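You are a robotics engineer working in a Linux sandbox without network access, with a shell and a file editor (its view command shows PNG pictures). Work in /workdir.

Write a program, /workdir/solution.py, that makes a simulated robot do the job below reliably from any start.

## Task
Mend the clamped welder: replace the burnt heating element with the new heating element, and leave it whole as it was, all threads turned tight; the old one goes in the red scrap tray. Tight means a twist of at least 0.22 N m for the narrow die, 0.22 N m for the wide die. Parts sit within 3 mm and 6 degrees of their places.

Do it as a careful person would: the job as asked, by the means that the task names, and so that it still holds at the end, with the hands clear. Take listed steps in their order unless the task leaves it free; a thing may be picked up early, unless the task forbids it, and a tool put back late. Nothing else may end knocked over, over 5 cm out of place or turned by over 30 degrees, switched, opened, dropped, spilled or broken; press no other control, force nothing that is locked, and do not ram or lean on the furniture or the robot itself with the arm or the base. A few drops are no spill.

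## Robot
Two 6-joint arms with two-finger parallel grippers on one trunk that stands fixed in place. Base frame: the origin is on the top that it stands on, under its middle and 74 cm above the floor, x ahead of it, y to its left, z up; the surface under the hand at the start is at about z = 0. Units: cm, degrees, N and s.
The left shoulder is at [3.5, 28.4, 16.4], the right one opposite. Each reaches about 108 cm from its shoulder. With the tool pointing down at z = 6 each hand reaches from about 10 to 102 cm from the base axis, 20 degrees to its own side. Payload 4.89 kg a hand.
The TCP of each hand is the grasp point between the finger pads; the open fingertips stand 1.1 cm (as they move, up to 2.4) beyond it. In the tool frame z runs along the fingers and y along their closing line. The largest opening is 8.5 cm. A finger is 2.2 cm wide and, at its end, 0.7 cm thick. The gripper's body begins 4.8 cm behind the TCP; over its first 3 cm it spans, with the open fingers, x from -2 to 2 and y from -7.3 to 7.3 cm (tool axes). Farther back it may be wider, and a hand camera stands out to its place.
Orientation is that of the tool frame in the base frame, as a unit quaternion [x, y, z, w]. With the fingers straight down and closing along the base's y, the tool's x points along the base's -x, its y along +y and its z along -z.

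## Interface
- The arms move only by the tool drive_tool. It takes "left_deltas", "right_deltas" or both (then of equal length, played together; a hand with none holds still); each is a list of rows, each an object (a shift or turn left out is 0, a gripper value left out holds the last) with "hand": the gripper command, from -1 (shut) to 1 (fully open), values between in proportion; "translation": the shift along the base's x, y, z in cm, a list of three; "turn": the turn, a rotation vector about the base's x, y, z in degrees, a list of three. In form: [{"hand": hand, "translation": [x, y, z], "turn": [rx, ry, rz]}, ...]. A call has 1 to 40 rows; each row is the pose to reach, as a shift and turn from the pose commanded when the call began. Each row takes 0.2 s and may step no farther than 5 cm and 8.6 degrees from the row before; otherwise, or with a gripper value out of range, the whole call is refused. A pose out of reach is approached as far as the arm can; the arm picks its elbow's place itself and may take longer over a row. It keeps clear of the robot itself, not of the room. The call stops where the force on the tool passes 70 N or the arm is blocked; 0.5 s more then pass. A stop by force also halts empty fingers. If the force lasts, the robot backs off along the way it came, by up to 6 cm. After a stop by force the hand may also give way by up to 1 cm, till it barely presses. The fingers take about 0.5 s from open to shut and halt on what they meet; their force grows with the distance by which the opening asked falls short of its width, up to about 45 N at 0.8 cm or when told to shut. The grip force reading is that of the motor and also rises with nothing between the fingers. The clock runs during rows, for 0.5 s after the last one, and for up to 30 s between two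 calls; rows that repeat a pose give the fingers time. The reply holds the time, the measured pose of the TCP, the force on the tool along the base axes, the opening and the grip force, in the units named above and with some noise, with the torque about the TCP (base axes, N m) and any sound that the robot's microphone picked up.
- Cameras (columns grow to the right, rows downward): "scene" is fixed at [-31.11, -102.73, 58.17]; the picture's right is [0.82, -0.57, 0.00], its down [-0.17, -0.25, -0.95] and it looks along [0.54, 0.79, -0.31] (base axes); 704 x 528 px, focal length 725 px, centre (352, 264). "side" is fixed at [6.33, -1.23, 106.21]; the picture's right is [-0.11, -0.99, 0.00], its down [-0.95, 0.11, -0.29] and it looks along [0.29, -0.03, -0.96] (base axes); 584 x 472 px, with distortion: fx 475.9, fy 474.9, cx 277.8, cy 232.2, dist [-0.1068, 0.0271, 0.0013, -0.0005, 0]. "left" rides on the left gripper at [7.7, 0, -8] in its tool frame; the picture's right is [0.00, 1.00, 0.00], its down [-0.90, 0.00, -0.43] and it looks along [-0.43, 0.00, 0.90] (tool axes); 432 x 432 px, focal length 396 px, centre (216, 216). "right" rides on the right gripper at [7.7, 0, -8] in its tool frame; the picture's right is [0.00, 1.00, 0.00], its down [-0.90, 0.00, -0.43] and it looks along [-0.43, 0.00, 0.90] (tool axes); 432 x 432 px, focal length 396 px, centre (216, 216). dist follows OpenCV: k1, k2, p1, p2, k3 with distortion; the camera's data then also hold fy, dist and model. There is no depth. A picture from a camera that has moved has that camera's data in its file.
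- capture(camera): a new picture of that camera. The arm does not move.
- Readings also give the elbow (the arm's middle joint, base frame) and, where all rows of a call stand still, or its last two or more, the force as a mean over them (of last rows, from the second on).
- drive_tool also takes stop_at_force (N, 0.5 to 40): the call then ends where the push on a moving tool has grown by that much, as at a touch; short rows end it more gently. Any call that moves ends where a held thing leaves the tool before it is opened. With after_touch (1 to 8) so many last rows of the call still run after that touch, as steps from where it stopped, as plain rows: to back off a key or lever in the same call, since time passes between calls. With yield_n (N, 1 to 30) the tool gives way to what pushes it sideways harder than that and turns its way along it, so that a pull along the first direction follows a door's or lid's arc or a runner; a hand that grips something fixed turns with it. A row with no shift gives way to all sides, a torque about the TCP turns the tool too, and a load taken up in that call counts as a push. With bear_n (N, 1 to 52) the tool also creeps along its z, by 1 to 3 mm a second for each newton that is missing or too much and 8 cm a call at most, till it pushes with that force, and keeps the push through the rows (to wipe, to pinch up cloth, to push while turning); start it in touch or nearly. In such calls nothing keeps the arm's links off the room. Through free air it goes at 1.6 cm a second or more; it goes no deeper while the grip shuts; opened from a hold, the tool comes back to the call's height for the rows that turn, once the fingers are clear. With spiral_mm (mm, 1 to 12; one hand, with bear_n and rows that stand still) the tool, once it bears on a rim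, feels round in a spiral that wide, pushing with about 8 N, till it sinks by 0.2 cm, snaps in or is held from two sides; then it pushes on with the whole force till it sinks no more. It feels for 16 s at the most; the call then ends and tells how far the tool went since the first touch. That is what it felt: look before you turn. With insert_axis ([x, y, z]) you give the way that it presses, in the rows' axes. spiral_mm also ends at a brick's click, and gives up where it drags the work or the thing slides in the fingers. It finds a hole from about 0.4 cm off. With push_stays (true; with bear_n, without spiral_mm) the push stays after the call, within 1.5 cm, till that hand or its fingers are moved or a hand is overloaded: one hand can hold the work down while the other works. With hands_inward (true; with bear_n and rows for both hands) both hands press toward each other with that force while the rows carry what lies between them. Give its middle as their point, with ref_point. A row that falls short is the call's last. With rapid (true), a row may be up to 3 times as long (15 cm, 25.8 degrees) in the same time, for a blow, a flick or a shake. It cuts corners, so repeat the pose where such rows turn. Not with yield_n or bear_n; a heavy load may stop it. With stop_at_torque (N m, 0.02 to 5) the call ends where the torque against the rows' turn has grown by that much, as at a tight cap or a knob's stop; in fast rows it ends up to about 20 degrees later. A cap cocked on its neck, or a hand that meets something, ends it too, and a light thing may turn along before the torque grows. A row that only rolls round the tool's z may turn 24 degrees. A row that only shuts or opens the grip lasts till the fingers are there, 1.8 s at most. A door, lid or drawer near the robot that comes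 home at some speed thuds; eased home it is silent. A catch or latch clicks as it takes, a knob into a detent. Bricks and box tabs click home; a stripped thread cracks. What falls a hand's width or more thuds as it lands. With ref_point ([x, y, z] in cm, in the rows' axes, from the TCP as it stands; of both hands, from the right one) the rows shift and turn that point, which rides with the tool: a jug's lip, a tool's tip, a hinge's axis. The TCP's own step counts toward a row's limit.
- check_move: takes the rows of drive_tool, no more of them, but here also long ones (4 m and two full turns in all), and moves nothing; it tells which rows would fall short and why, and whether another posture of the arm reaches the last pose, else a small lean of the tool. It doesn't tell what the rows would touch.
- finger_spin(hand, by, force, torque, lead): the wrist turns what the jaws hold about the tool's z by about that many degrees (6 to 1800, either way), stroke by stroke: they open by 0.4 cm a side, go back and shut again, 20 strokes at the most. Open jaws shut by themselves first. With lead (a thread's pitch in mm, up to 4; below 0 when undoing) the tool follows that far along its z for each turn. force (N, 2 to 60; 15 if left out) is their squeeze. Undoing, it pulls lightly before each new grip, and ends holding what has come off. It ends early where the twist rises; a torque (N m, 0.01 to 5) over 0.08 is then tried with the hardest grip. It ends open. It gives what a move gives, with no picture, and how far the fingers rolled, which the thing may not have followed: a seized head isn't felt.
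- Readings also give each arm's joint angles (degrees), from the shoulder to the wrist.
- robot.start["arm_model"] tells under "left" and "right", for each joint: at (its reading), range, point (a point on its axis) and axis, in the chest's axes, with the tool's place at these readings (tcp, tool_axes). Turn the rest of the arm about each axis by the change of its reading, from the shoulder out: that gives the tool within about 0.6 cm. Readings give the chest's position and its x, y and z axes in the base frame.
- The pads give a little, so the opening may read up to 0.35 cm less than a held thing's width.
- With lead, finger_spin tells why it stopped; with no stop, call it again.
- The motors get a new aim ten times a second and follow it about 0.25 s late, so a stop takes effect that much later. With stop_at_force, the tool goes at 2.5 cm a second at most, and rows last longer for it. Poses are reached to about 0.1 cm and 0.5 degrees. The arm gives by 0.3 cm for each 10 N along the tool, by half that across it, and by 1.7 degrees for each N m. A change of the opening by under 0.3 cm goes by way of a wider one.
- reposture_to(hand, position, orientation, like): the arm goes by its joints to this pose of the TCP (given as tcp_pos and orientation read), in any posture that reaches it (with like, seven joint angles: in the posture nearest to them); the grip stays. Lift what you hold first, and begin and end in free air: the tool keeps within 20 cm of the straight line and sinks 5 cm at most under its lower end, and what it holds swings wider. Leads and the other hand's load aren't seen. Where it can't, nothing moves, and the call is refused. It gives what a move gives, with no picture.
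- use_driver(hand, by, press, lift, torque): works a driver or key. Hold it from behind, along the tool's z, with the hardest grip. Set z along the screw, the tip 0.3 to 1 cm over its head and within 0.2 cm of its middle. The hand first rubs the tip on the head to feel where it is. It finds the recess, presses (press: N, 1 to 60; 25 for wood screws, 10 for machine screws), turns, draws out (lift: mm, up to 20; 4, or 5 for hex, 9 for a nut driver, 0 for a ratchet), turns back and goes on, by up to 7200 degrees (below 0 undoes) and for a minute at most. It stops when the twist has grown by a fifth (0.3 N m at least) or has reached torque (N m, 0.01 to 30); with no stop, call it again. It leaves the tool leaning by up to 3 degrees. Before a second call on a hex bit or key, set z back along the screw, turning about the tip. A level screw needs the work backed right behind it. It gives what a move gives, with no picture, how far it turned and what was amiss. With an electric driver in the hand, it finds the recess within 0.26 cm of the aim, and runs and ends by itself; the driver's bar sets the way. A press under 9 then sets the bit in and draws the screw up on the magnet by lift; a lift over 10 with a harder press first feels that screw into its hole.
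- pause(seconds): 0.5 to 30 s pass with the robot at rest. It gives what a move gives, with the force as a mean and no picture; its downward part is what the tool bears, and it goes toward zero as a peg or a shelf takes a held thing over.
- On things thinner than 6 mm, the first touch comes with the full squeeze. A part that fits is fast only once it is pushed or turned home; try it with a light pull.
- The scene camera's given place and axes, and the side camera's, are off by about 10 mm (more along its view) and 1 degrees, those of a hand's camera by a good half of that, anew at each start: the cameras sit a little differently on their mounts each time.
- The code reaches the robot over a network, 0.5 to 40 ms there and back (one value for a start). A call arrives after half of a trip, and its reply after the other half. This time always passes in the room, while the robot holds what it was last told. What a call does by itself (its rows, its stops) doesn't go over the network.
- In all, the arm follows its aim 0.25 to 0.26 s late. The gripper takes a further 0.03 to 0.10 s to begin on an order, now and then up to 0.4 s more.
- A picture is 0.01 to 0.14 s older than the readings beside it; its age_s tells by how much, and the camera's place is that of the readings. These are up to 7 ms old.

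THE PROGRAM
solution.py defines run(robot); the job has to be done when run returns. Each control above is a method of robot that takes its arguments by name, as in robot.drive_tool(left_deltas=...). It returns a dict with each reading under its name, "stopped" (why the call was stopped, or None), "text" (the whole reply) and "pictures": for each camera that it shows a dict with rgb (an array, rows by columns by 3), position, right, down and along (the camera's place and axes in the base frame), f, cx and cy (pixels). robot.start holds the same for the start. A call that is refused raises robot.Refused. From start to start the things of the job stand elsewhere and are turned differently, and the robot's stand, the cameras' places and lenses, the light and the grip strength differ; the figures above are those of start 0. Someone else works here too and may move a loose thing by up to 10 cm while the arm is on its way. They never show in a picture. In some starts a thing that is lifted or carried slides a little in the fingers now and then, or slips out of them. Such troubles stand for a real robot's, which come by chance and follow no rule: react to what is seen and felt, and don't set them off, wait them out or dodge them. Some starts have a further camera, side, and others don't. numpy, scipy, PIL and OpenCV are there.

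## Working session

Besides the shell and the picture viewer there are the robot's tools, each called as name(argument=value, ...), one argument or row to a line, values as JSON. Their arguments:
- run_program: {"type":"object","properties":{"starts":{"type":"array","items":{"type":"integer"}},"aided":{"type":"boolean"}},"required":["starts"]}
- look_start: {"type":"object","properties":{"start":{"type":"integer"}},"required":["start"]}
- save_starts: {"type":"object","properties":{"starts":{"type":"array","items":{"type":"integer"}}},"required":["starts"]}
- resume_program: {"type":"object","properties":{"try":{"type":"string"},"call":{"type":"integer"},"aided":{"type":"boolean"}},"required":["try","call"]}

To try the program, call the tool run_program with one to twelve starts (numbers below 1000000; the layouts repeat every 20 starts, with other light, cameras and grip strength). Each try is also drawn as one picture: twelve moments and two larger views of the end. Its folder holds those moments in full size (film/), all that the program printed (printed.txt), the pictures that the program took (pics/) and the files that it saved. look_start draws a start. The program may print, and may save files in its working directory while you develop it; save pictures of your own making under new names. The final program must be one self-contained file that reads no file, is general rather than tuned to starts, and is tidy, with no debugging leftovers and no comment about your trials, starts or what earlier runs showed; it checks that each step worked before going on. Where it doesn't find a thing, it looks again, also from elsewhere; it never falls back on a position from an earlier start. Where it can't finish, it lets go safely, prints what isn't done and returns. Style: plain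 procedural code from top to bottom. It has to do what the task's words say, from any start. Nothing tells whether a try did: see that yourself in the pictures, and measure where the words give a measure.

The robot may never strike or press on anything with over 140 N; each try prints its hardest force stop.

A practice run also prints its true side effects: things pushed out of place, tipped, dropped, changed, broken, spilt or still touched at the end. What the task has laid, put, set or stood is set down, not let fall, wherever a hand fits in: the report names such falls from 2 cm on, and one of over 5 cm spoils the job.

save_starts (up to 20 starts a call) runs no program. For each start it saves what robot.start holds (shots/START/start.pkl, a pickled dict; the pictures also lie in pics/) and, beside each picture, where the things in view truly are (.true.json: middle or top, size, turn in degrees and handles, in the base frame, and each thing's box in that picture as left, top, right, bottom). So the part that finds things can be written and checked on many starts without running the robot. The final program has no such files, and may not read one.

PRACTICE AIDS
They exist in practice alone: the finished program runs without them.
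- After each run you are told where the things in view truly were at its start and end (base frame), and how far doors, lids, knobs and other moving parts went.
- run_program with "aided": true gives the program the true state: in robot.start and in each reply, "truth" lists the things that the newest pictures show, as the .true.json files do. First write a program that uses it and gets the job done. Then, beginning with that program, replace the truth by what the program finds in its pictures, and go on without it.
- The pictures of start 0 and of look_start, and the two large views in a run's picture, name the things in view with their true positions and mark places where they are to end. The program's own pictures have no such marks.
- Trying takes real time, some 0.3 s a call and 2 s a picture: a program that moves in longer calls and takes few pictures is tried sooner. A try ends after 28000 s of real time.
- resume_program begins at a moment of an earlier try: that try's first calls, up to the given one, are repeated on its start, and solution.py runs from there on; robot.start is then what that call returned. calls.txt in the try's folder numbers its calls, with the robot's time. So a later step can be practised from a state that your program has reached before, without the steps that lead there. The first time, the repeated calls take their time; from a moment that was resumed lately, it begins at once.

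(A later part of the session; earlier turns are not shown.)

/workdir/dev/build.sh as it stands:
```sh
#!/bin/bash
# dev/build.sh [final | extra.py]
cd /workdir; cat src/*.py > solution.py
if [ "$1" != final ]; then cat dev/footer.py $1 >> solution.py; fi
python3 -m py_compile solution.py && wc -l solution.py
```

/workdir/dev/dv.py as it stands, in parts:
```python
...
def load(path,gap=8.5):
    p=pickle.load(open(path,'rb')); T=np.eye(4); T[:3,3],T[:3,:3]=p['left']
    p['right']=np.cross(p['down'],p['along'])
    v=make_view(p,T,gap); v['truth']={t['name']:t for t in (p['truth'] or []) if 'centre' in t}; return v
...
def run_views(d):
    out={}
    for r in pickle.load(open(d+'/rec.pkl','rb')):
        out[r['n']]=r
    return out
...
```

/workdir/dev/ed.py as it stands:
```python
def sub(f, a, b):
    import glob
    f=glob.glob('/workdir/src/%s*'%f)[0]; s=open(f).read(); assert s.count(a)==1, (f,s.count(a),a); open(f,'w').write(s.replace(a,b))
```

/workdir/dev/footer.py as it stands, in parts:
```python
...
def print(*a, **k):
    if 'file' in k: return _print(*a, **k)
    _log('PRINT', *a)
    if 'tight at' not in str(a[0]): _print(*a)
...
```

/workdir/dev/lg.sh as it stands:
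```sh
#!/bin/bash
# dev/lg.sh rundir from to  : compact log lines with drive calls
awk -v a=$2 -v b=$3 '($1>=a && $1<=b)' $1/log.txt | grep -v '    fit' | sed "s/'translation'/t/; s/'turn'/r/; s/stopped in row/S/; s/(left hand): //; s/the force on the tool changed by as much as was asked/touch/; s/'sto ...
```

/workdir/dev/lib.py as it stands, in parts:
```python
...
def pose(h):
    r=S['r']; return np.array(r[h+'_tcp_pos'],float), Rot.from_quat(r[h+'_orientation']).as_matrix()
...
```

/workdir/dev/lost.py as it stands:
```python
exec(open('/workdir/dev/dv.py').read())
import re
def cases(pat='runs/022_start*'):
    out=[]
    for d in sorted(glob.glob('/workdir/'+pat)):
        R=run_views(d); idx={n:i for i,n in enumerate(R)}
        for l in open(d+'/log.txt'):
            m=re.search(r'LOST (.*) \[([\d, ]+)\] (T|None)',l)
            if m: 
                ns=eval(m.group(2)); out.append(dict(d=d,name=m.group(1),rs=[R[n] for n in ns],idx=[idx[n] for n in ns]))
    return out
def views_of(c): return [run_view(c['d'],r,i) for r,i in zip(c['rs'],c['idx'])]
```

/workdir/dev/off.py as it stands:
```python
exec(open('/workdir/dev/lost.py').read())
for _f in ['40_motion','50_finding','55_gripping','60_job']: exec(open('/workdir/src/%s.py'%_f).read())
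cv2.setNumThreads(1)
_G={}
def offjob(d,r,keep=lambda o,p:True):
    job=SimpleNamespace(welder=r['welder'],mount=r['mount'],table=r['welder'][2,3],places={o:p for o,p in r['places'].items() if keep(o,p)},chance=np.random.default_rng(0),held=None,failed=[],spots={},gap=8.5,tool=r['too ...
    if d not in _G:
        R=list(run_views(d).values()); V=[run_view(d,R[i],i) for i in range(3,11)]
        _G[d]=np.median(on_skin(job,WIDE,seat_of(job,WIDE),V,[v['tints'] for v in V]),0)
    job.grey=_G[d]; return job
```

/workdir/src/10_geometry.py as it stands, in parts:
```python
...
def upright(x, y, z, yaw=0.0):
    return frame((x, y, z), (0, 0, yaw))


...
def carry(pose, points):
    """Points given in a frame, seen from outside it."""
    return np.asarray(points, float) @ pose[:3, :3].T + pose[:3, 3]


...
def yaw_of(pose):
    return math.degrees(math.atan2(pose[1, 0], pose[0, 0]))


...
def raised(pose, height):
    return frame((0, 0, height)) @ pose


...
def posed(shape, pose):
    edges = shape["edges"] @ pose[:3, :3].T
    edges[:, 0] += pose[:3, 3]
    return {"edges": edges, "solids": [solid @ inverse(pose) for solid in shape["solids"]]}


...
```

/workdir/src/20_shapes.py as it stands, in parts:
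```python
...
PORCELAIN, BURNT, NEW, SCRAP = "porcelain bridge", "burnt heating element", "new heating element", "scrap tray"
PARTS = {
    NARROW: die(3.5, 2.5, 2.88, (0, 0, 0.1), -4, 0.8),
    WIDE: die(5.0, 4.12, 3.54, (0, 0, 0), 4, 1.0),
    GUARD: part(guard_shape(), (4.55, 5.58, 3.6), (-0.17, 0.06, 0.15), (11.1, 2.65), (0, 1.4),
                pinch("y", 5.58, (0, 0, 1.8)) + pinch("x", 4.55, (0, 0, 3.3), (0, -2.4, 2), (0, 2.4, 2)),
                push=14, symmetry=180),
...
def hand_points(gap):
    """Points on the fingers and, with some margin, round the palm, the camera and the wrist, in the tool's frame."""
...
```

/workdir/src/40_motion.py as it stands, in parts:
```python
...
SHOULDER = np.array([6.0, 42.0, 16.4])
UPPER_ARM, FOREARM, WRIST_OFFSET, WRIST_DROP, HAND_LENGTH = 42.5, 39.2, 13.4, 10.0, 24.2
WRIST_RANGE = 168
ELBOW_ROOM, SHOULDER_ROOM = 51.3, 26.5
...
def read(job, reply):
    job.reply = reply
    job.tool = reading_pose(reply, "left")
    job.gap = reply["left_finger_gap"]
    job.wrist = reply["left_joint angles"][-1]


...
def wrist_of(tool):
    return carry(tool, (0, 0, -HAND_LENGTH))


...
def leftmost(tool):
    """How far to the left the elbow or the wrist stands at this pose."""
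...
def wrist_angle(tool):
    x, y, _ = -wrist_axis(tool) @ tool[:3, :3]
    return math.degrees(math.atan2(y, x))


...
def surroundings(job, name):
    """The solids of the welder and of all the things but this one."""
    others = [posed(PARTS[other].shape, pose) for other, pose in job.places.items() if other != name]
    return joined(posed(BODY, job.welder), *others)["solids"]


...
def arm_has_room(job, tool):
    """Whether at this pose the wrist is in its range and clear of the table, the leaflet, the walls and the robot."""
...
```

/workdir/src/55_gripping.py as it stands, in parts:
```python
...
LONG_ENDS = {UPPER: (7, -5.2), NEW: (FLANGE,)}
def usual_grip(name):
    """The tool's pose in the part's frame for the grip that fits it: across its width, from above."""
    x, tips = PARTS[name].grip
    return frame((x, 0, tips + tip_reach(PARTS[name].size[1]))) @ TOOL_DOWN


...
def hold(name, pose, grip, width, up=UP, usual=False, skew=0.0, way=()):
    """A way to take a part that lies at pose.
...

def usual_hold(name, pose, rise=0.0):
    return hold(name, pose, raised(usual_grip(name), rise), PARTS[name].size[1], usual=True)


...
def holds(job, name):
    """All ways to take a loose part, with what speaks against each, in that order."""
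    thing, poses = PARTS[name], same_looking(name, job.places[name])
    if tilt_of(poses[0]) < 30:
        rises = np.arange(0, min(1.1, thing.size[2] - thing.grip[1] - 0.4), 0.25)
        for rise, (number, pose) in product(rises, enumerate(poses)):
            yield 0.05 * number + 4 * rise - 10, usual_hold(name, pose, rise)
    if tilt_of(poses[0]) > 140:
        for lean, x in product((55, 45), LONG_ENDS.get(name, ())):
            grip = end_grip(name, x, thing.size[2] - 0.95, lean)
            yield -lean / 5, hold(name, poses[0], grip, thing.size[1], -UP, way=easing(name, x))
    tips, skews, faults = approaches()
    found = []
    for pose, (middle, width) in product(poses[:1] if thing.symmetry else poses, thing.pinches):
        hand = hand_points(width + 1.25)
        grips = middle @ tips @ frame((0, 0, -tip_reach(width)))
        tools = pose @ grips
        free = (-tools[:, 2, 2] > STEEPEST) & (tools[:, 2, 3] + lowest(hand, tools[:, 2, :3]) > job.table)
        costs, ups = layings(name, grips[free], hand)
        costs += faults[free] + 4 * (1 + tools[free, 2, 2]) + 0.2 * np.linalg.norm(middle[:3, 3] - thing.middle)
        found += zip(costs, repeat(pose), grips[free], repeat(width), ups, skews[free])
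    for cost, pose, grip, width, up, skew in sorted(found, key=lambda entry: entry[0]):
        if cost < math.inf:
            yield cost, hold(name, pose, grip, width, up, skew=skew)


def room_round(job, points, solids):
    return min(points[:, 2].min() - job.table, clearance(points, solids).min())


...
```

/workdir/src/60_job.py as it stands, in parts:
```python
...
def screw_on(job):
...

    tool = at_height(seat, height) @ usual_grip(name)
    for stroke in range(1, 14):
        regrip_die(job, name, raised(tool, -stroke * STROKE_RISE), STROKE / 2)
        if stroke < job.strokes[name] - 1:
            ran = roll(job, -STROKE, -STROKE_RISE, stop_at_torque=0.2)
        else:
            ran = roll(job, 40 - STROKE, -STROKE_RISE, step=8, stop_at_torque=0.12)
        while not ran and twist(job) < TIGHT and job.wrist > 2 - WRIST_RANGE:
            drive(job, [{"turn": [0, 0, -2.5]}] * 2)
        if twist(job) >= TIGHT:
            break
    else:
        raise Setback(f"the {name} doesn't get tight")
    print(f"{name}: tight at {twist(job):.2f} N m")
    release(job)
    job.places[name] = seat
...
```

```bash
cd /workdir; cat > dev/t79.py <<'E'
exec(open('/workdir/dev/off.py').read())
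st=pickle.load(open('/workdir/shots/7/start.pkl','rb'))
print([j['range'] for j in st['arm_model']['left']['joints']] if 'joints' in st['arm_model']['left'] else st['arm_model']['left'])
for d,ns in (('050_start327',(275,308,341)),('044_start1227',(277,)),('050_start307',(282,))):
    d='/workdir/runs/'+d; R=list(run_views(d).values())
    for n in ns:
        r=[q for q in R if q['n']>=n-2][0]; job=offjob(d,r); job.tool=r['tool']
        p=job.places[NEW]; solids=surroundings(job,NEW); wi=solids+posed(PARTS[NEW].shape,p)['solids']
        out=[]
        for rise in (0,.25,.5,.75,1):
            h=usual_hold(NEW,p,rise); t=h.pose@h.grip
            out.append('%.1f %s %.2f'%(wrist_angle(t),arm_has_room(job,t),room_round(job,carry(t,hand_points(h.opening)),wi)))
        print(r['n'],p[:3,3].round(2),round(yaw_of(p),1),out, wrist_of(t).round(1), math.dist(wrist_of(t)[:2],SHOULDER[:2]), leftmost(t)-job.welder[1,3])
E
python3 dev/t79.py; dev/lg.sh runs/050_start327 271 273;  dev/lg.sh runs/050_start327 338 346
```

```text
{'at': [-5.38, -1.67, 0.0, 100.82, 99.15, 90.0, -5.39], 'range': [[-170.0, 170.0], [-95.0, 112.0], [0.0, 0.0], [2.0, 164.0], [-66.0, 273.0], [-170.0, 170.0], [-175.0, 175.0]], 'point': [[6.0, 42.0, 0.0], [7.29, 28.26, 0.0], [7.29, 28.26, 0.0], [4.84, 41.19, 42.49], [43.37, 44.81, 36.25], [44.56, 32.17, 36.25], [54.51, 33.11, 26.25]], 'axis': [[0.0, 0.0, -1.0], [-0.0937, 0.9956, 0.0], [0.0, 0.0, 0.0], [-0.0937, 0.9956, 0.0], [0.0937, -0.9956, 0.0], [0.9956, 0.0937, -0.0002], [0.0002, 0.0001, 1.0]], 'slides': [False, False, False, False, False, False, False], 'tcp': [54.51, 33.11, 12.04], 'tool_axes': [[-1.0, 0.0002, 0.0002], [0.0002, 1.0, -0.0001], [-0.0002, -0.0001, -1.0]]}
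274 [39.11 25.91  1.04] -178.4 ['-168.4 False 0.62', '-168.3 False 0.62', '-168.3 False 0.62', '-168.3 False 0.62', '-168.2 False 0.62'] [34.  23.3 29.2] 33.65292549621364 46.11061703740608
307 [39.07 25.89  1.02] -178.5 ['-168.4 False 0.62', '-168.4 False 0.62', '-168.4 False 0.62', '-168.4 False 0.62', '-168.3 False 0.62'] [34.  23.3 29.2] 33.61320425736924 46.11596160784312
341 [39.12 25.95  1.01] -178.4 ['-167.7 True 0.62', '-167.6 True 0.62', '-167.6 True 0.62', '-167.6 True 0.62', '-167.5 True 0.62'] [33.9 23.  29.1] 33.79523979449595 46.13059679202315
277 [39.32 25.95  1.08] -178.5 ['-167.7 True 0.62', '-167.7 True 0.62', '-167.7 True 0.62', '-167.6 True 0.62', '-167.6 True 0.62'] [34.1 23.  29.2] 33.921661071042436 46.089987263086556
281 [39.47 27.61  0.39] 161.5 ['159.6 True 0.62', '159.6 True 0.62', '159.6 True 0.62', '159.6 True 0.62', '159.6 True 0.62'] [32.7 29.5 28.3] 29.49887259575972 45.5440591265481
 271  459.4 RECOG new heating element [258, 262, 266, 271] [39.11 25.91  1.04] y-178.4 t7.1 0.77 658
 271  459.4 LOCATE new heating element [39.11 25.91  1.04] y-178.4 t7.1 None
 272  459.4 check every row is in reach
 272  459.4 GRIP new heating element False w 3.98 skew 0.0 up [-0.  0.  1.] tool [38.3  25.71  3.13] y1.6 t7.1
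 273  493.8   . 19 {t: [2.66, 5.82, -15.65], r: [-0.22, 7.89, -88.13]} [38.82, 25.13, 9.01] F [-0.1, 0.2, 0.5] T [0.03, -0.02, 0.0] g 8.47 0.0 j 10.6 
 338  616.9 check every row is in reach
 338  616.9 GRIP new heating element True w 4.78 skew 0.0 up [0. 0. 1.] tool [31.73 25.48  4.17] y-178.4 t7.6
 339  651.8   . 22 {t: [-2.3, 3.48, 0.0], r: [-3.97, -4.87, -159.32]} [33.8, 22.55, 24.75] F [0.3, 0.2, -0.2] T [-0.01, 0.0, -0.02] g 8.52 0.0 j -61.3 
 340  656.5   . 21 {t: [-1.57, 2.37, -14.6], r: [-0.42, 3.51, -108.67]} [32.31, 24.91, 10.08] F [-0.3, 0.1, 0.2] T [-0.02, 0.0, 0.01] g 8.52 0.1 j -167.0 
 341  656.5 CONFIRM new heating element [39.12 25.96  0.96] y-178.4 t7.4 d [-0.01 -0.01 -0.06] None
 342  661.7   . 1 {'hand': 0.42} [32.31, 24.9, 10.08] F [0.6, -0.6, 0.2] T [-0.04, 0.01, -0.02] g 6.02 0.1 j -166.6 
 343  662.6   . 2 {t: [-0.22, 0.24, -2.0], r: [-0.16, 0.16, -0.34]} [32.08, 25.03, 8.03] F [-0.3, 0.3, -0.7] T [-0.01, 0.02, -0.02] g 6.02 0.1 j -167.6 
 344  665.1   . 10 {t: [-0.34, 0.48, -3.92]} {saf: 8} [31.66, 25.58, 4.17] F [-0.2, 0.6, 0.4] T [0.0, 0.02, 0.02] g 6.02 0.1 j -168.4 
 345  666.0   . 2 {t: [0.08, -0.07, -0.06], r: [0.32, 0.02, 0.2]} [31.75, 25.55, 4.11] F [0.1, -0.1, -0.1] T [-0.04, -0.02, -0.01] g 6.02 0.1 j -167.8 
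 346  667.4   . 1 {'hand': -1.0} [31.74, 25.55, 4.12] F [0.6, -0.2, 0.0] T [-0.01, 0.0, 0.04] g 4.81 38.1 j -167.8 
```

```bash
cd /workdir; dev/lg.sh runs/050_start307 279 303 230
```

```text
 279  476.9 check every row is in reach
 279  476.9 GRIP new heating element True w 4.78 skew 0.0 up [0. 0. 1.] tool [32.27 29.98  3.08] y161.5 t1.5
 280  510.8   . 16 {t: [-3.79, 11.35, -15.53], r: [1.48, 0.18, 71.69]} [32.3, 29.97, 9.09] F [0.6, -0.3, 0.5] T [-0.03, -0.02, 0.02] g 8.48 0.1 j 159.7 
 281  510.8 CONFIRM new heating element [39.47 27.59  0.36] y161.6 t1.4 d [-0.01  0.02 -0.02] None
 282  516.1   . 1 {'hand': 0.42} [32.3, 29.96, 9.09] F [0.0, -0.2, -0.3] T [-0.04, 0.0, 0.02] g 6.09 0.0 j 159.7 
 283  517.0   . 2 {t: [0.05, -0.06, -2.03], r: [-0.33, 0.1, 0.04]} [32.3, 29.81, 7.13] F [1.0, -0.3, -0.3] T [0.04, -0.04, -0.01] g 6.09 0.0 j 159.6 
 284  519.9   . 11 {t: [-0.03, 0.15, -4.07]} {saf: 8} [32.3, 30.09, 3.5] F [-0.8, -0.8, 0.3] T [-0.05, 0.0, 0.03] g 6.13 0.0 j 158.8 S 11 touch; the 
 285  520.9   . 2 {t: [-0.02, -0.14, 0.02], r: [0.29, 0.35, 0.15]} [32.29, 29.93, 3.54] F [0.8, 0.0, -0.3] T [0.0, -0.01, -0.01] g 6.06 0.1 j 160.0 
 286  521.8   . 2 {t: [-0.01, 0.02, -0.0], r: [0.0, -0.0, -0.39]} [32.29, 29.93, 3.54] F [0.1, 0.4, 0.3] T [0.02, -0.03, 0.0] g 6.06 0.1 j 159.5 
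 287  523.7   . 1 {'hand': -1.0} [32.31, 29.92, 3.75] F [-3.9, 0.7, 11.4] T [-0.32, 0.08, -0.11] g 4.79 41.2 j 159.0 
 288  525.2   . 2 {t: [0.0, 0.0, 0.5]} {saf: 20} [32.31, 29.89, 3.92] F [0.0, 0.2, -0.8] T [-0.02, 0.0, 0.05] g 4.79 40.7 j 159.6 
 288  525.2 FEEL new heating element False [39.48 27.51  0.74] y161.4 t1.5 seat [-32.89  11.31  -3.08]
 289  528.0   . 11 {t: [0.0, 0.0, 4.17]} {saf: 35} [32.29, 29.92, 8.15] F [0.5, 0.2, -0.9] T [0.02, 0.09, 0.03] g 4.79 40.6 j 159.6 
 289  528.0 FEEL new heating element False [39.46 27.54  4.97] y161.4 t1.5 seat [-32.92  11.29   1.15]
 290  533.5   . 22 {t: [6.36, 2.06, 0.16], r: [-0.88, 0.3, -125.66]} [38.67, 31.93, 8.33] F [0.0, -0.6, -0.3] T [-0.01, -0.02, 0.01] g 4.79 40.3 j 29.8 
 291  538.5   . 22 {t: [-7.28, -20.73, -0.64], r: [0.76, 0.54, -125.66]} [31.24, 11.17, 7.67] F [-0.5, -0.2, -0.5] T [-0.05, -0.02, -0.01] g 4.79 40.1 j -58.7 
 292  542.0   . 15 {t: [-3.17, -24.27, 4.35], r: [-0.0, -0.0, -0.0]} [28.16, -13.09, 11.96] F [-0.5, -0.8, -0.4] T [-0.04, 0.02, 0.01] g 4.79 40.3 j -34.6 
 293  542.0 INHAND new heating element [-0.12  0.09 -0.44] [-0.23  0.34 -0.05] [28.21 -5.33  8.98] y-89.7 t0.3 None
 294  544.4   . 2 {t: [-0.05, -0.05, 0.08], r: [-0.25, -0.15, -0.21]} [28.17, -13.06, 12.06] F [0.3, 0.4, -1.7] T [-0.03, -0.02, -0.01] g 4.79 40.8 j -35.2 
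 295  545.3   . 2 {t: [-0.07, -0.04, 0.0], r: [0.0, 0.0, 0.19]} [28.11, -13.12, 12.11] F [0.7, -0.4, -1.2] T [-0.05, -0.02, 0.0] g 4.79 40.5 j -35.1 
 296  546.3   . 2 {t: [-0.03, 0.0, -0.0], r: [0.0, 0.0, 0.19]} [28.11, -13.12, 12.09] F [-0.2, -0.4, -0.8] T [-0.07, -0.03, -0.02] g 4.79 40.3 j -34.6 
 297  550.0   . 16 {t: [0.0, 0.0, -4.62]} {saf: 8} [28.11, -13.18, 7.55] F [0.1, 0.0, -0.4] T [0.1, 0.0, 0.0] g 4.79 40.2 j -34.6 
 297  550.0 FEEL new heating element False [28.18 -5.45  4.5 ] y-89.7 t0.3 seat [ 0.06 -0.03  0.68]
 298  551.9   . 22 {t: [0.0, 0.0, -2.2]} {saf: 8} [28.08, -13.2, 7.31] F [0.4, -0.1, 0.2] T [-0.04, 0.03, 0.0] g 4.79 40.2 j -34.6 S 7 touch; the c
 298  551.9 FEEL new heating element True [28.15 -5.47  4.26] y-89.7 t0.3 seat [ 0.08 -0.06  0.44]
 299  557.6   . 26 {t: [0, 0, 0]} {'bear_n': 7} [28.12, -13.24, 7.22] F [-0.2, -0.2, 3.9] T [-0.12, 0.12, -0.02] g 4.79 40.5 j -34.7 
 300  559.0   . 1 {'hand': 0.39} [28.12, -13.24, 7.21] F [-0.2, -0.7, -0.2] T [0.01, 0.0, 0.06] g 5.91 0.1 j -34.7 
 301  560.1   . 3 {t: [-0.05, 0.08, 6.0], r: [-0.0, 0.0, -0.0]} [28.01, -13.05, 12.79] F [0.4, 0.0, 0.4] T [-0.01, 0.02, 0.01] g 5.91 0.1 j -34.7 
 302  561.0   . 1 {'hand': 1.0} [28.01, -13.05, 12.78] F [0.3, 0.4, 0.7] T [-0.02, 0.01, -0.05] g 8.5 0.0 j -34.7 
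 303  561.0 CONFIRM new heating element [28.08 -5.69  3.97] y-89.7 t0.3 d [ 0.29 -0.13  0.16] None
 303  561.0 PRINT setback: the new heating element doesn't sit right
```

```bash
cd /workdir; python3 - <<'E'
exec(open('/workdir/dev/ed.py').read())
sub('40','WRIST_RANGE = 168','WRIST_RANGE = 172')
sub('60','job.wrist > 2 - WRIST_RANGE','job.wrist > 6 - WRIST_RANGE')
sub('55','''def usual_hold(name, pose, rise=0.0):
    return hold(name, pose, raised(usual_grip(name), rise), PARTS[name].size[1], usual=True)
''','''def usual_hold(name, pose, rise=0.0, turn=0):
    return hold(name, pose, usual_grip(name) @ upright(0, 0, -rise, turn), PARTS[name].size[1], usual=True)
''')
sub('55','''        for rise, (number, pose) in product(rises, enumerate(poses)):
            yield 0.05 * number + 4 * rise - 10, usual_hold(name, pose, rise)
''','''        for turn, rise, (number, pose) in product((0, 180) if name in LONG_ENDS else (0,), rises, enumerate(poses)):
            yield 0.05 * number + 4 * rise + turn / 36 - 10, usual_hold(name, pose, rise, turn)
''')
E
grep -n "WRIST_RANGE" src/*.py
cat > /tmp/xrev.py <<'E'

_uh = usual_hold
def usual_hold(name, pose, rise=0.0, turn=None):
    return _uh(name, pose, rise, 0 if turn is None else (180 - turn if name in LONG_ENDS else turn))
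E
dev/build.sh /tmp/xrev.py
```

```text
src/40_motion.py:7:WRIST_RANGE = 172
src/40_motion.py:227:    return (abs(wrist_angle(tool)) < WRIST_RANGE
src/60_job.py:233:        while not ran and twist(job) < TIGHT and job.wrist > 6 - WRIST_RANGE:
1775 solution.py
```

run_program(
  starts=[307,302,303,308],
  aided=true,
)

```text
start 307: the program ran to its end; ended at 933 s after 534 calls; force stops 0; side effects: none; picture: runs/051_start307/film.png
truly, at the start (base frame, cm): new heating element middle [39.3, 25.8, 1.8], turned -179.0 degrees; upper half plate middle [28.2, -3.0, 4.8], turned -90.0 degrees; terminal guard middle [28.2, -14.1, 4.4], turned -90.0 degrees; narrow die middle [28.2, 1.0, 6.9], turned -90.0 degrees; wide die middle [28.2, -7.0, 7.2], turned -90.0 degrees; red scrap tray top [18.7, 21.5, 0.4], turned -90.0 degrees; leaflet middle [46.9, -4.8, 13.3], turned -91.0 degrees
truly, at the end (base frame, cm): new heating element middle [28.2, -5.3, 4.7], turned -90.0 degrees; upper half plate middle [28.2, -3.1, 4.8], turned -90.0 degrees; terminal guard middle [28.2, -14.1, 4.4], turned -90.0 degrees; narrow die middle [28.2, 1.0, 6.9], turned 28.0 degrees; wide die middle [28.2, -7.0, 7.2], turned 32.0 degrees; burnt heating element middle [18.7, 21.7, 1.3], turned -90.0 degrees; red scrap tray top [18.7, 21.5, 0.4], turned -90.0 degrees; leaflet middle [46.9, -4.8, 13.3], turned -91.0 degrees; red scrap tray middle [18.7, 21.5, 1.1], turned -90.0 degrees; heater unit middle [8.2, -77.4, 2.4], turned -90.0 degrees
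The welder is mended.
t=932

start 302: the program ran to its end; ended at 849 s after 488 calls; force stops 0; side effects: none; picture: runs/051_start302/film.png
truly, at the start (base frame, cm): new heating element middle [44.0, 18.2, 1.8], turned -95.0 degrees; upper half plate middle [38.2, -3.0, 4.8], turned -90.0 degrees; terminal guard middle [38.2, -14.1, 4.4], turned -90.0 degrees; narrow die middle [38.2, 1.0, 6.9], turned -90.0 degrees; wide die middle [38.2, -7.0, 7.2], turned -90.0 degrees; red scrap tray top [28.7, 21.5, 0.4], turned -90.0 degrees; leaflet middle [61.6, -3.3, 13.3], turned -90.0 degrees
truly, at the end (base frame, cm): new heating element middle [38.2, -5.3, 4.7], turned -90.0 degrees; upper half plate middle [38.3, -3.0, 4.8], turned -90.0 degrees; terminal guard middle [38.2, -14.1, 4.4], turned -90.0 degrees; narrow die middle [38.2, 1.0, 6.8], turned 29.0 degrees; wide die middle [38.2, -7.0, 7.2], turned 30.0 degrees; burnt heating element middle [28.7, 21.5, 1.3], turned -90.0 degrees; red scrap tray top [28.7, 21.5, 0.4], turned -90.0 degrees; leaflet middle [61.6, -3.3, 13.3], turned -90.0 degrees; red scrap tray middle [28.7, 21.5, 1.1], turned -90.0 degrees
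The welder is mended.
t=849

start 303: the program ran to its end; ended at 876 s after 509 calls; force stops 0; side effects: none; picture: runs/051_start303/film.png
truly, at the start (base frame, cm): new heating element middle [43.1, 31.1, 2.1], turned 84.0 degrees; upper half plate middle [38.2, 2.0, 4.8], turned -90.0 degrees; terminal guard middle [38.2, -9.1, 4.4], turned -90.0 degrees; narrow die middle [38.2, 6.0, 6.9], turned -90.0 degrees; wide die middle [38.2, -2.0, 7.2], turned -90.0 degrees; red scrap tray top [28.7, 26.5, 0.4], turned -90.0 degrees; leaflet middle [57.2, -3.8, 13.3], turned -92.0 degrees
truly, at the end (base frame, cm): new heating element middle [38.2, -0.3, 4.7], turned -90.0 degrees; upper half plate middle [38.2, 2.0, 4.8], turned -90.0 degrees; terminal guard middle [38.2, -9.1, 4.4], turned -90.0 degrees; narrow die middle [38.2, 6.0, 6.8], turned 31.0 degrees; wide die middle [38.2, -2.0, 7.2], turned 34.0 degrees; burnt heating element middle [28.9, 26.3, 1.3], turned -90.0 degrees; red scrap tray top [28.7, 26.5, 0.4], turned -90.0 degrees; leaflet middle [57.2, -3.8, 13.3], turned -92.0 degrees; red scrap tray middle [28.7, 26.5, 1.1], turned -90.0 degrees
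The welder is mended.
t=876

start 308: the program ran to its end; ended at 853 s after 484 calls; force stops 0; side effects: none; picture: runs/051_start308/film.png
truly, at the start (base frame, cm): new heating element middle [35.7, 26.7, 2.5], turned -90.0 degrees; upper half plate middle [33.2, 2.0, 4.8], turned -90.0 degrees; terminal guard middle [33.2, -9.1, 4.4], turned -90.0 degrees; narrow die middle [33.2, 6.0, 6.9], turned -90.0 degrees; wide die middle [33.2, -2.0, 7.2], turned -90.0 degrees; red scrap tray top [23.7, 26.5, 0.4], turned -90.0 degrees; leaflet middle [50.8, -7.2, 13.3], turned -87.0 degrees; red scrap tray middle [23.7, 26.5, 1.1], turned -90.0 degrees
truly, at the end (base frame, cm): new heating element middle [33.2, -0.4, 4.7], turned -90.0 degrees; upper half plate middle [33.2, 1.9, 4.8], turned -90.0 degrees; terminal guard middle [33.2, -9.1, 4.4], turned -90.0 degrees; narrow die middle [33.2, 6.0, 6.8], turned 30.0 degrees; wide die middle [33.2, -2.0, 7.2], turned 30.0 degrees; burnt heating element middle [23.6, 26.5, 1.3], turned -90.0 degrees; red scrap tray top [23.7, 26.5, 0.4], turned -90.0 degrees; leaflet middle [50.8, -7.2, 13.3], turned -87.0 degrees; red scrap tray middle [23.7, 26.5, 1.1], turned -90.0 degrees
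The welder is mended.
t=853
```

```bash
cd /workdir; for s in 307 302 303 308; do echo == $s; grep "GRIP new\|GRIP upper\|INHAND new\|INHAND upper\|CONFIRM new\|CONFIRM upper\|tight at" runs/051_start$s/log.txt | sed 's/  */ /g; s/heating element//; s/half plate//' | cut -c1-190 | tail -14; done
```

```text
== 307
 195 351.1 CONFIRM upper  [16.18 -2.9 0.04] y-90.1 t0.1 d [-0.11 -0.02 0.04] T [16.2, -2.9, 0.6] y-90.0 t0 z[0.0, 1.2]
 275 470.6 GRIP new  True w 4.78 skew 0.0 up [0. 0. 1.] tool [31.85 29.78 3.11] y-10.1 t1.7
 277 505.2 CONFIRM new  [39.31 28.48 0.39] y170.0 t1.4 d [ 0.01 0.02 -0.03] T [39.4, 28.4, 1.2] y170.0 t2 z[-0.2, 2.5]
 289 533.5 INHAND new  [15.06 0.09 -0.43] [ 0.42 -0.07 -179.48] [28.1 -5.57 8.99] y-89.6 t0.5 T [28.1, -5.3, 9.5] y-89.0 t1 z[8.4, 10.6]
 303 556.2 CONFIRM new  [28.18 -5.35 3.88] y-90.1 t0.2 d [-0.05 -0.02 0.08] T [28.2, -5.3, 4.7] y-90.0 t0 z[3.7, 5.8]
 332 594.3 GRIP upper  True w 5.6 skew 0.0 up [0. 0. 1.] tool [16.18 -2.9 2.22] y89.9 t0.1
 335 601.3 CONFIRM upper  [16.16 -2.94 0.06] y-90.1 t0.2 d [ 0.04 -0.02 0.01] T [16.2, -2.9, 0.6] y-90.0 t0 z[0.0, 1.2]
 347 618.2 INHAND upper  [-0.09 0.04 0.03] [ -0.31 -0.16 179.92] [28.05 -2.99 7.57] y-90.1 t0.8 T [28.1, -2.9, 8.1] y-90.0 t1 z[7.4, 8.8]
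 352 624.1 INHAND upper  [-0.05 0.04 0.02] [ -0.39 -0.19 179.88] [28.3 -2.89 7.72] y-90.0 t0.1 T [28.3, -2.9, 8.3] y-90.0 t0 z[7.6, 8.9]
 361 633.3 INHAND upper  [-0.1 0.03 0.01] [ -0.42 -0.22 179.88] [28.19 -2.98 7.68] y-90.0 t0.1 T [28.2, -2.9, 8.2] y-90.0 t0 z[7.6, 8.9]
 371 643.9 INHAND upper  [-0.08 0.05 0.02] [ -0.6 -0.22 179.88] [28.19 -3.12 7.74] y-90.0 t0.3 T [28.2, -3.1, 8.3] y-90.0 t1 z[7.6, 9.0]
 379 659.7 CONFIRM upper  [28.2 -3.08 4.25] y-90.0 t0.1 d [ 0.07 -0. 0.05] T [28.2, -3.1, 4.8] y-90.0 t0 z[4.2, 5.4]
 467 814.4 PRINT wide die: tight at 0.48 N m
 530 928.0 PRINT narrow die: tight at 0.44 N m
== 302
 176 311.1 CONFIRM upper  [38.14 -2.96 4.22] y-90.1 t0.0 d [0. 0.01 0.02] T [38.2, -3.0, 4.8] y-90.0 t0 z[4.2, 5.4]
 187 325.2 INHAND upper  [-0.01 -0.02 0.09] [ 0.1 0.28 -0.26] [26.2 -2.91 3.66] y-90.1 t0.2 T [26.2, -2.9, 4.2] y-90.0 t0 z[3.6, 4.8]
 194 334.3 CONFIRM upper  [26.07 -2.91 0.04] y-90.1 t0.1 d [-0.04 -0.06 0.04] T [26.1, -3.0, 0.6] y-90.0 t0 z[0.0, 1.2]
 271 447.1 GRIP new  True w 4.78 skew 0.0 up [0. 0. 1.] tool [44.03 10.51 3.49] y85.3 t20.9
 273 479.7 CONFIRM new  [43.64 18.25 1.06] y-94.8 t21.9 d [-0. -0.05 0.04] T [44.0, 18.2, 1.8] y-95.0 t23 z[-0.1, 3.8]
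 283 501.1 INHAND new  [15.27 0.05 -0.23] [ 0.77 -0.4 179.8 ] [38.08 -5.49 8.96] y-90.4 t0.8 T [38.1, -5.4, 9.8] y-90.0 t1 z[8.6, 10.9]
 294 521.1 CONFIRM new  [38.18 -5.27 3.86] y-90.5 t0.3 d [-0.08 0.05 0.06] T [38.2, -5.3, 4.7] y-90.0 t0 z[3.7, 5.8]
 321 557.0 GRIP upper  True w 5.6 skew 0.0 up [0. 0. 1.] tool [26.07 -2.92 2.22] y89.9 t0.1
 324 564.1 CONFIRM upper  [26.08 -2.94 0.06] y-90.1 t0.0 d [0.03 0.01 0.02] T [26.1, -3.0, 0.6] y-90.0 t0 z[0.0, 1.2]
 333 578.3 INHAND upper  [-0.03 0.09 0.05] [ 0.61 -0.01 -179.99] [38.08 -2.84 7.72] y-90.2 t0.1 T [38.2, -2.9, 8.3] y-90.0 t0 z[7.6, 8.9]
 347 599.5 CONFIRM upper  [38.18 -3.01 4.26] y-90.1 t0.1 d [0.06 0.05 0.05] T [38.3, -3.0, 4.8] y-90.0 t0 z[4.2, 5.4]
 429 742.6 PRINT wide die: tight at 0.49 N m
 484 844.1 PRINT narrow die: tight at 0.46 N m
== 303
 186 325.2 INHAND upper  [ 0.06 -0.03 0. ] [-0. 0.18 -0.16] [26.21 2.03 3.78] y-90.0 t0.1 T [26.2, 2.0, 4.3] y-90.0 t0 z[3.7, 5.0]
 193 334.4 CONFIRM upper  [26.15 2.09 0.06] y-90.0 t0.1 d [-0.04 -0.02 0.03] T [26.2, 2.0, 0.6] y-90.0 t0 z[0.0, 1.2]
 268 442.0 GRIP new  True w 4.78 skew 0.0 up [0. 0. 1.] tool [44.37 38.93 3.36] y-95.4 t16.9
 271 479.9 CONFIRM new  [42.86 31.22 1.23] y84.6 t16.5 d [-0.01 -0.02 -0.01] T [43.1, 31.1, 2.1] y84.0 t16 z[-0.3, 4.4]
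 282 508.4 INHAND new  [15.15 -0.06 0.38] [ -2.86 0.11 179.87] [38.12 -0.49 9.55] y-90.0 t1.8 T [38.0, -0.3, 9.8] y-90.0 t1 z[8.7, 10.9]
 288 518.0 INHAND new  [15.19 -0.04 0.39] [ -3.65 0.09 179.84] [38.25 -0.33 8.85] y-90.0 t0.2 T [38.2, -0.1, 9.3] y-90.0 t1 z[8.3, 10.4]
 300 538.4 CONFIRM new  [38.19 -0.26 3.9 ] y-90.0 t0.3 d [-0.08 0.01 0.07] T [38.2, -0.3, 4.7] y-90.0 t0 z[3.7, 5.8]
 322 569.6 GRIP upper  True w 5.6 skew 0.0 up [0. 0. 1.] tool [26.15 2.09 2.24] y90.0 t0.1
 325 576.6 CONFIRM upper  [26.17 2.08 0.07] y-90.0 t0.1 d [0. 0.01 0.01] T [26.2, 2.0, 0.6] y-90.0 t0 z[0.0, 1.2]
 334 590.0 INHAND upper  [ 0.07 -0.02 -0.01] [ -0.77 0.04 179.94] [38.07 1.95 7.69] y-90.2 t0.3 T [38.1, 1.9, 8.2] y-90.0 t0 z[7.6, 8.9]
 344 600.1 INHAND upper  [0.1 0.03 0. ] [ -0.56 0.02 179.82] [38.12 2.02 7.77] y-90.3 t0.1 T [38.1, 2.0, 8.3] y-90.0 t0 z[7.7, 8.9]
 358 621.4 CONFIRM upper  [38.2 2.02 4.24] y-90.0 t0.0 d [0.03 0.02 0.01] T [38.2, 2.0, 4.8] y-90.0 t0 z[4.2, 5.4]
 443 764.9 PRINT wide die: tight at 0.46 N m
 505 871.6 PRINT narrow die: tight at 0.53 N m
== 308
 176 315.8 CONFIRM upper  [33.17 1.96 4.25] y-90.0 t0.1 d [-0.03 -0.02 0.03] T [33.2, 2.0, 4.8] y-90.0 t0 z[4.2, 5.4]
 188 331.0 INHAND upper  [-0.01 -0.02 0.04] [-0.31 0.12 0.07] [21.18 1.95 3.62] y-89.9 t0.4 T [21.2, 2.0, 4.2] y-90.0 t1 z[3.5, 4.8]
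 195 340.8 CONFIRM upper  [21.21 1.91 0.07] y-89.9 t0.0 d [0. 0.02 0.04] T [21.2, 1.9, 0.6] y-90.0 t0 z[0.0, 1.2]
 269 452.9 GRIP new  True w 4.78 skew 0.0 up [0. 0. 1.] tool [35.69 18.93 4.23] y90.0 t0.8
 271 484.9 CONFIRM new  [35.71 26.57 1.72] y-90.0 t0.5 d [-0. -0.01 0.01] T [35.7, 26.7, 2.5] y-90.0 t0 z[1.5, 3.5]
 281 505.4 INHAND new  [15.23 0.02 0.03] [ -0.16 -0.03 179.8 ] [33.2 -0.49 9. ] y-90.4 t0.2 T [33.2, -0.3, 9.8] y-90.0 t0 z[8.7, 10.9]
 295 528.4 CONFIRM new  [33.22 -0.42 3.91] y-89.9 t0.2 d [-0.04 0.03 0.08] T [33.2, -0.4, 4.7] y-90.0 t0 z[3.7, 5.8]
 322 564.7 GRIP upper  True w 5.6 skew 0.0 up [0. 0. 1.] tool [21.21 1.91 2.24] y90.1 t0.0
 325 571.8 CONFIRM upper  [21.24 1.89 0.06] y-89.9 t0.0 d [ 0.03 0.02 -0.01] T [21.2, 1.9, 0.6] y-90.0 t0 z[0.0, 1.2]
 334 586.1 INHAND upper  [0.05 0.03 0.01] [ 0.59 0.6 -179.89] [33.19 1.89 7.66] y-89.8 t0.5 T [33.2, 1.9, 8.2] y-90.0 t0 z[7.5, 8.9]
 344 604.1 CONFIRM upper  [33.19 1.89 4.26] y-90.0 t0.2 d [ 0.04 -0. 0.04] T [33.2, 1.9, 4.8] y-90.0 t0 z[4.2, 5.4]
 421 741.8 PRINT wide die: tight at 0.56 N m
 480 847.2 PRINT narrow die: tight at 0.62 N m
```

```bash
cd /workdir; python3 - <<'E'
exec(open('/workdir/dev/ed.py').read())
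sub('55','''def usual_hold(name, pose, rise=0.0, turn=0):
''','''def usual_hold(name, pose, rise=0.0, turn=0):
    """The hold with the usual grip, which may be taken higher up or with the hand turned about."""
''')
E
awk 'length>120' src/*.py; dev/build.sh final; grep -n "open(\|pickle\|truth\|import " solution.py; cp solution.py dev/solution_052.py; rm -rf dev/src_052; cp -r src dev/src_052
```

```text
1711 solution.py
8:import math
9:from contextlib import suppress
10:from itertools import islice, product, repeat
11:from types import SimpleNamespace
13:import cv2
14:import numpy as np
15:from scipy import fft, ndimage
16:from scipy.spatial import ConvexHull
17:from scipy.spatial.transform import Rotation
```

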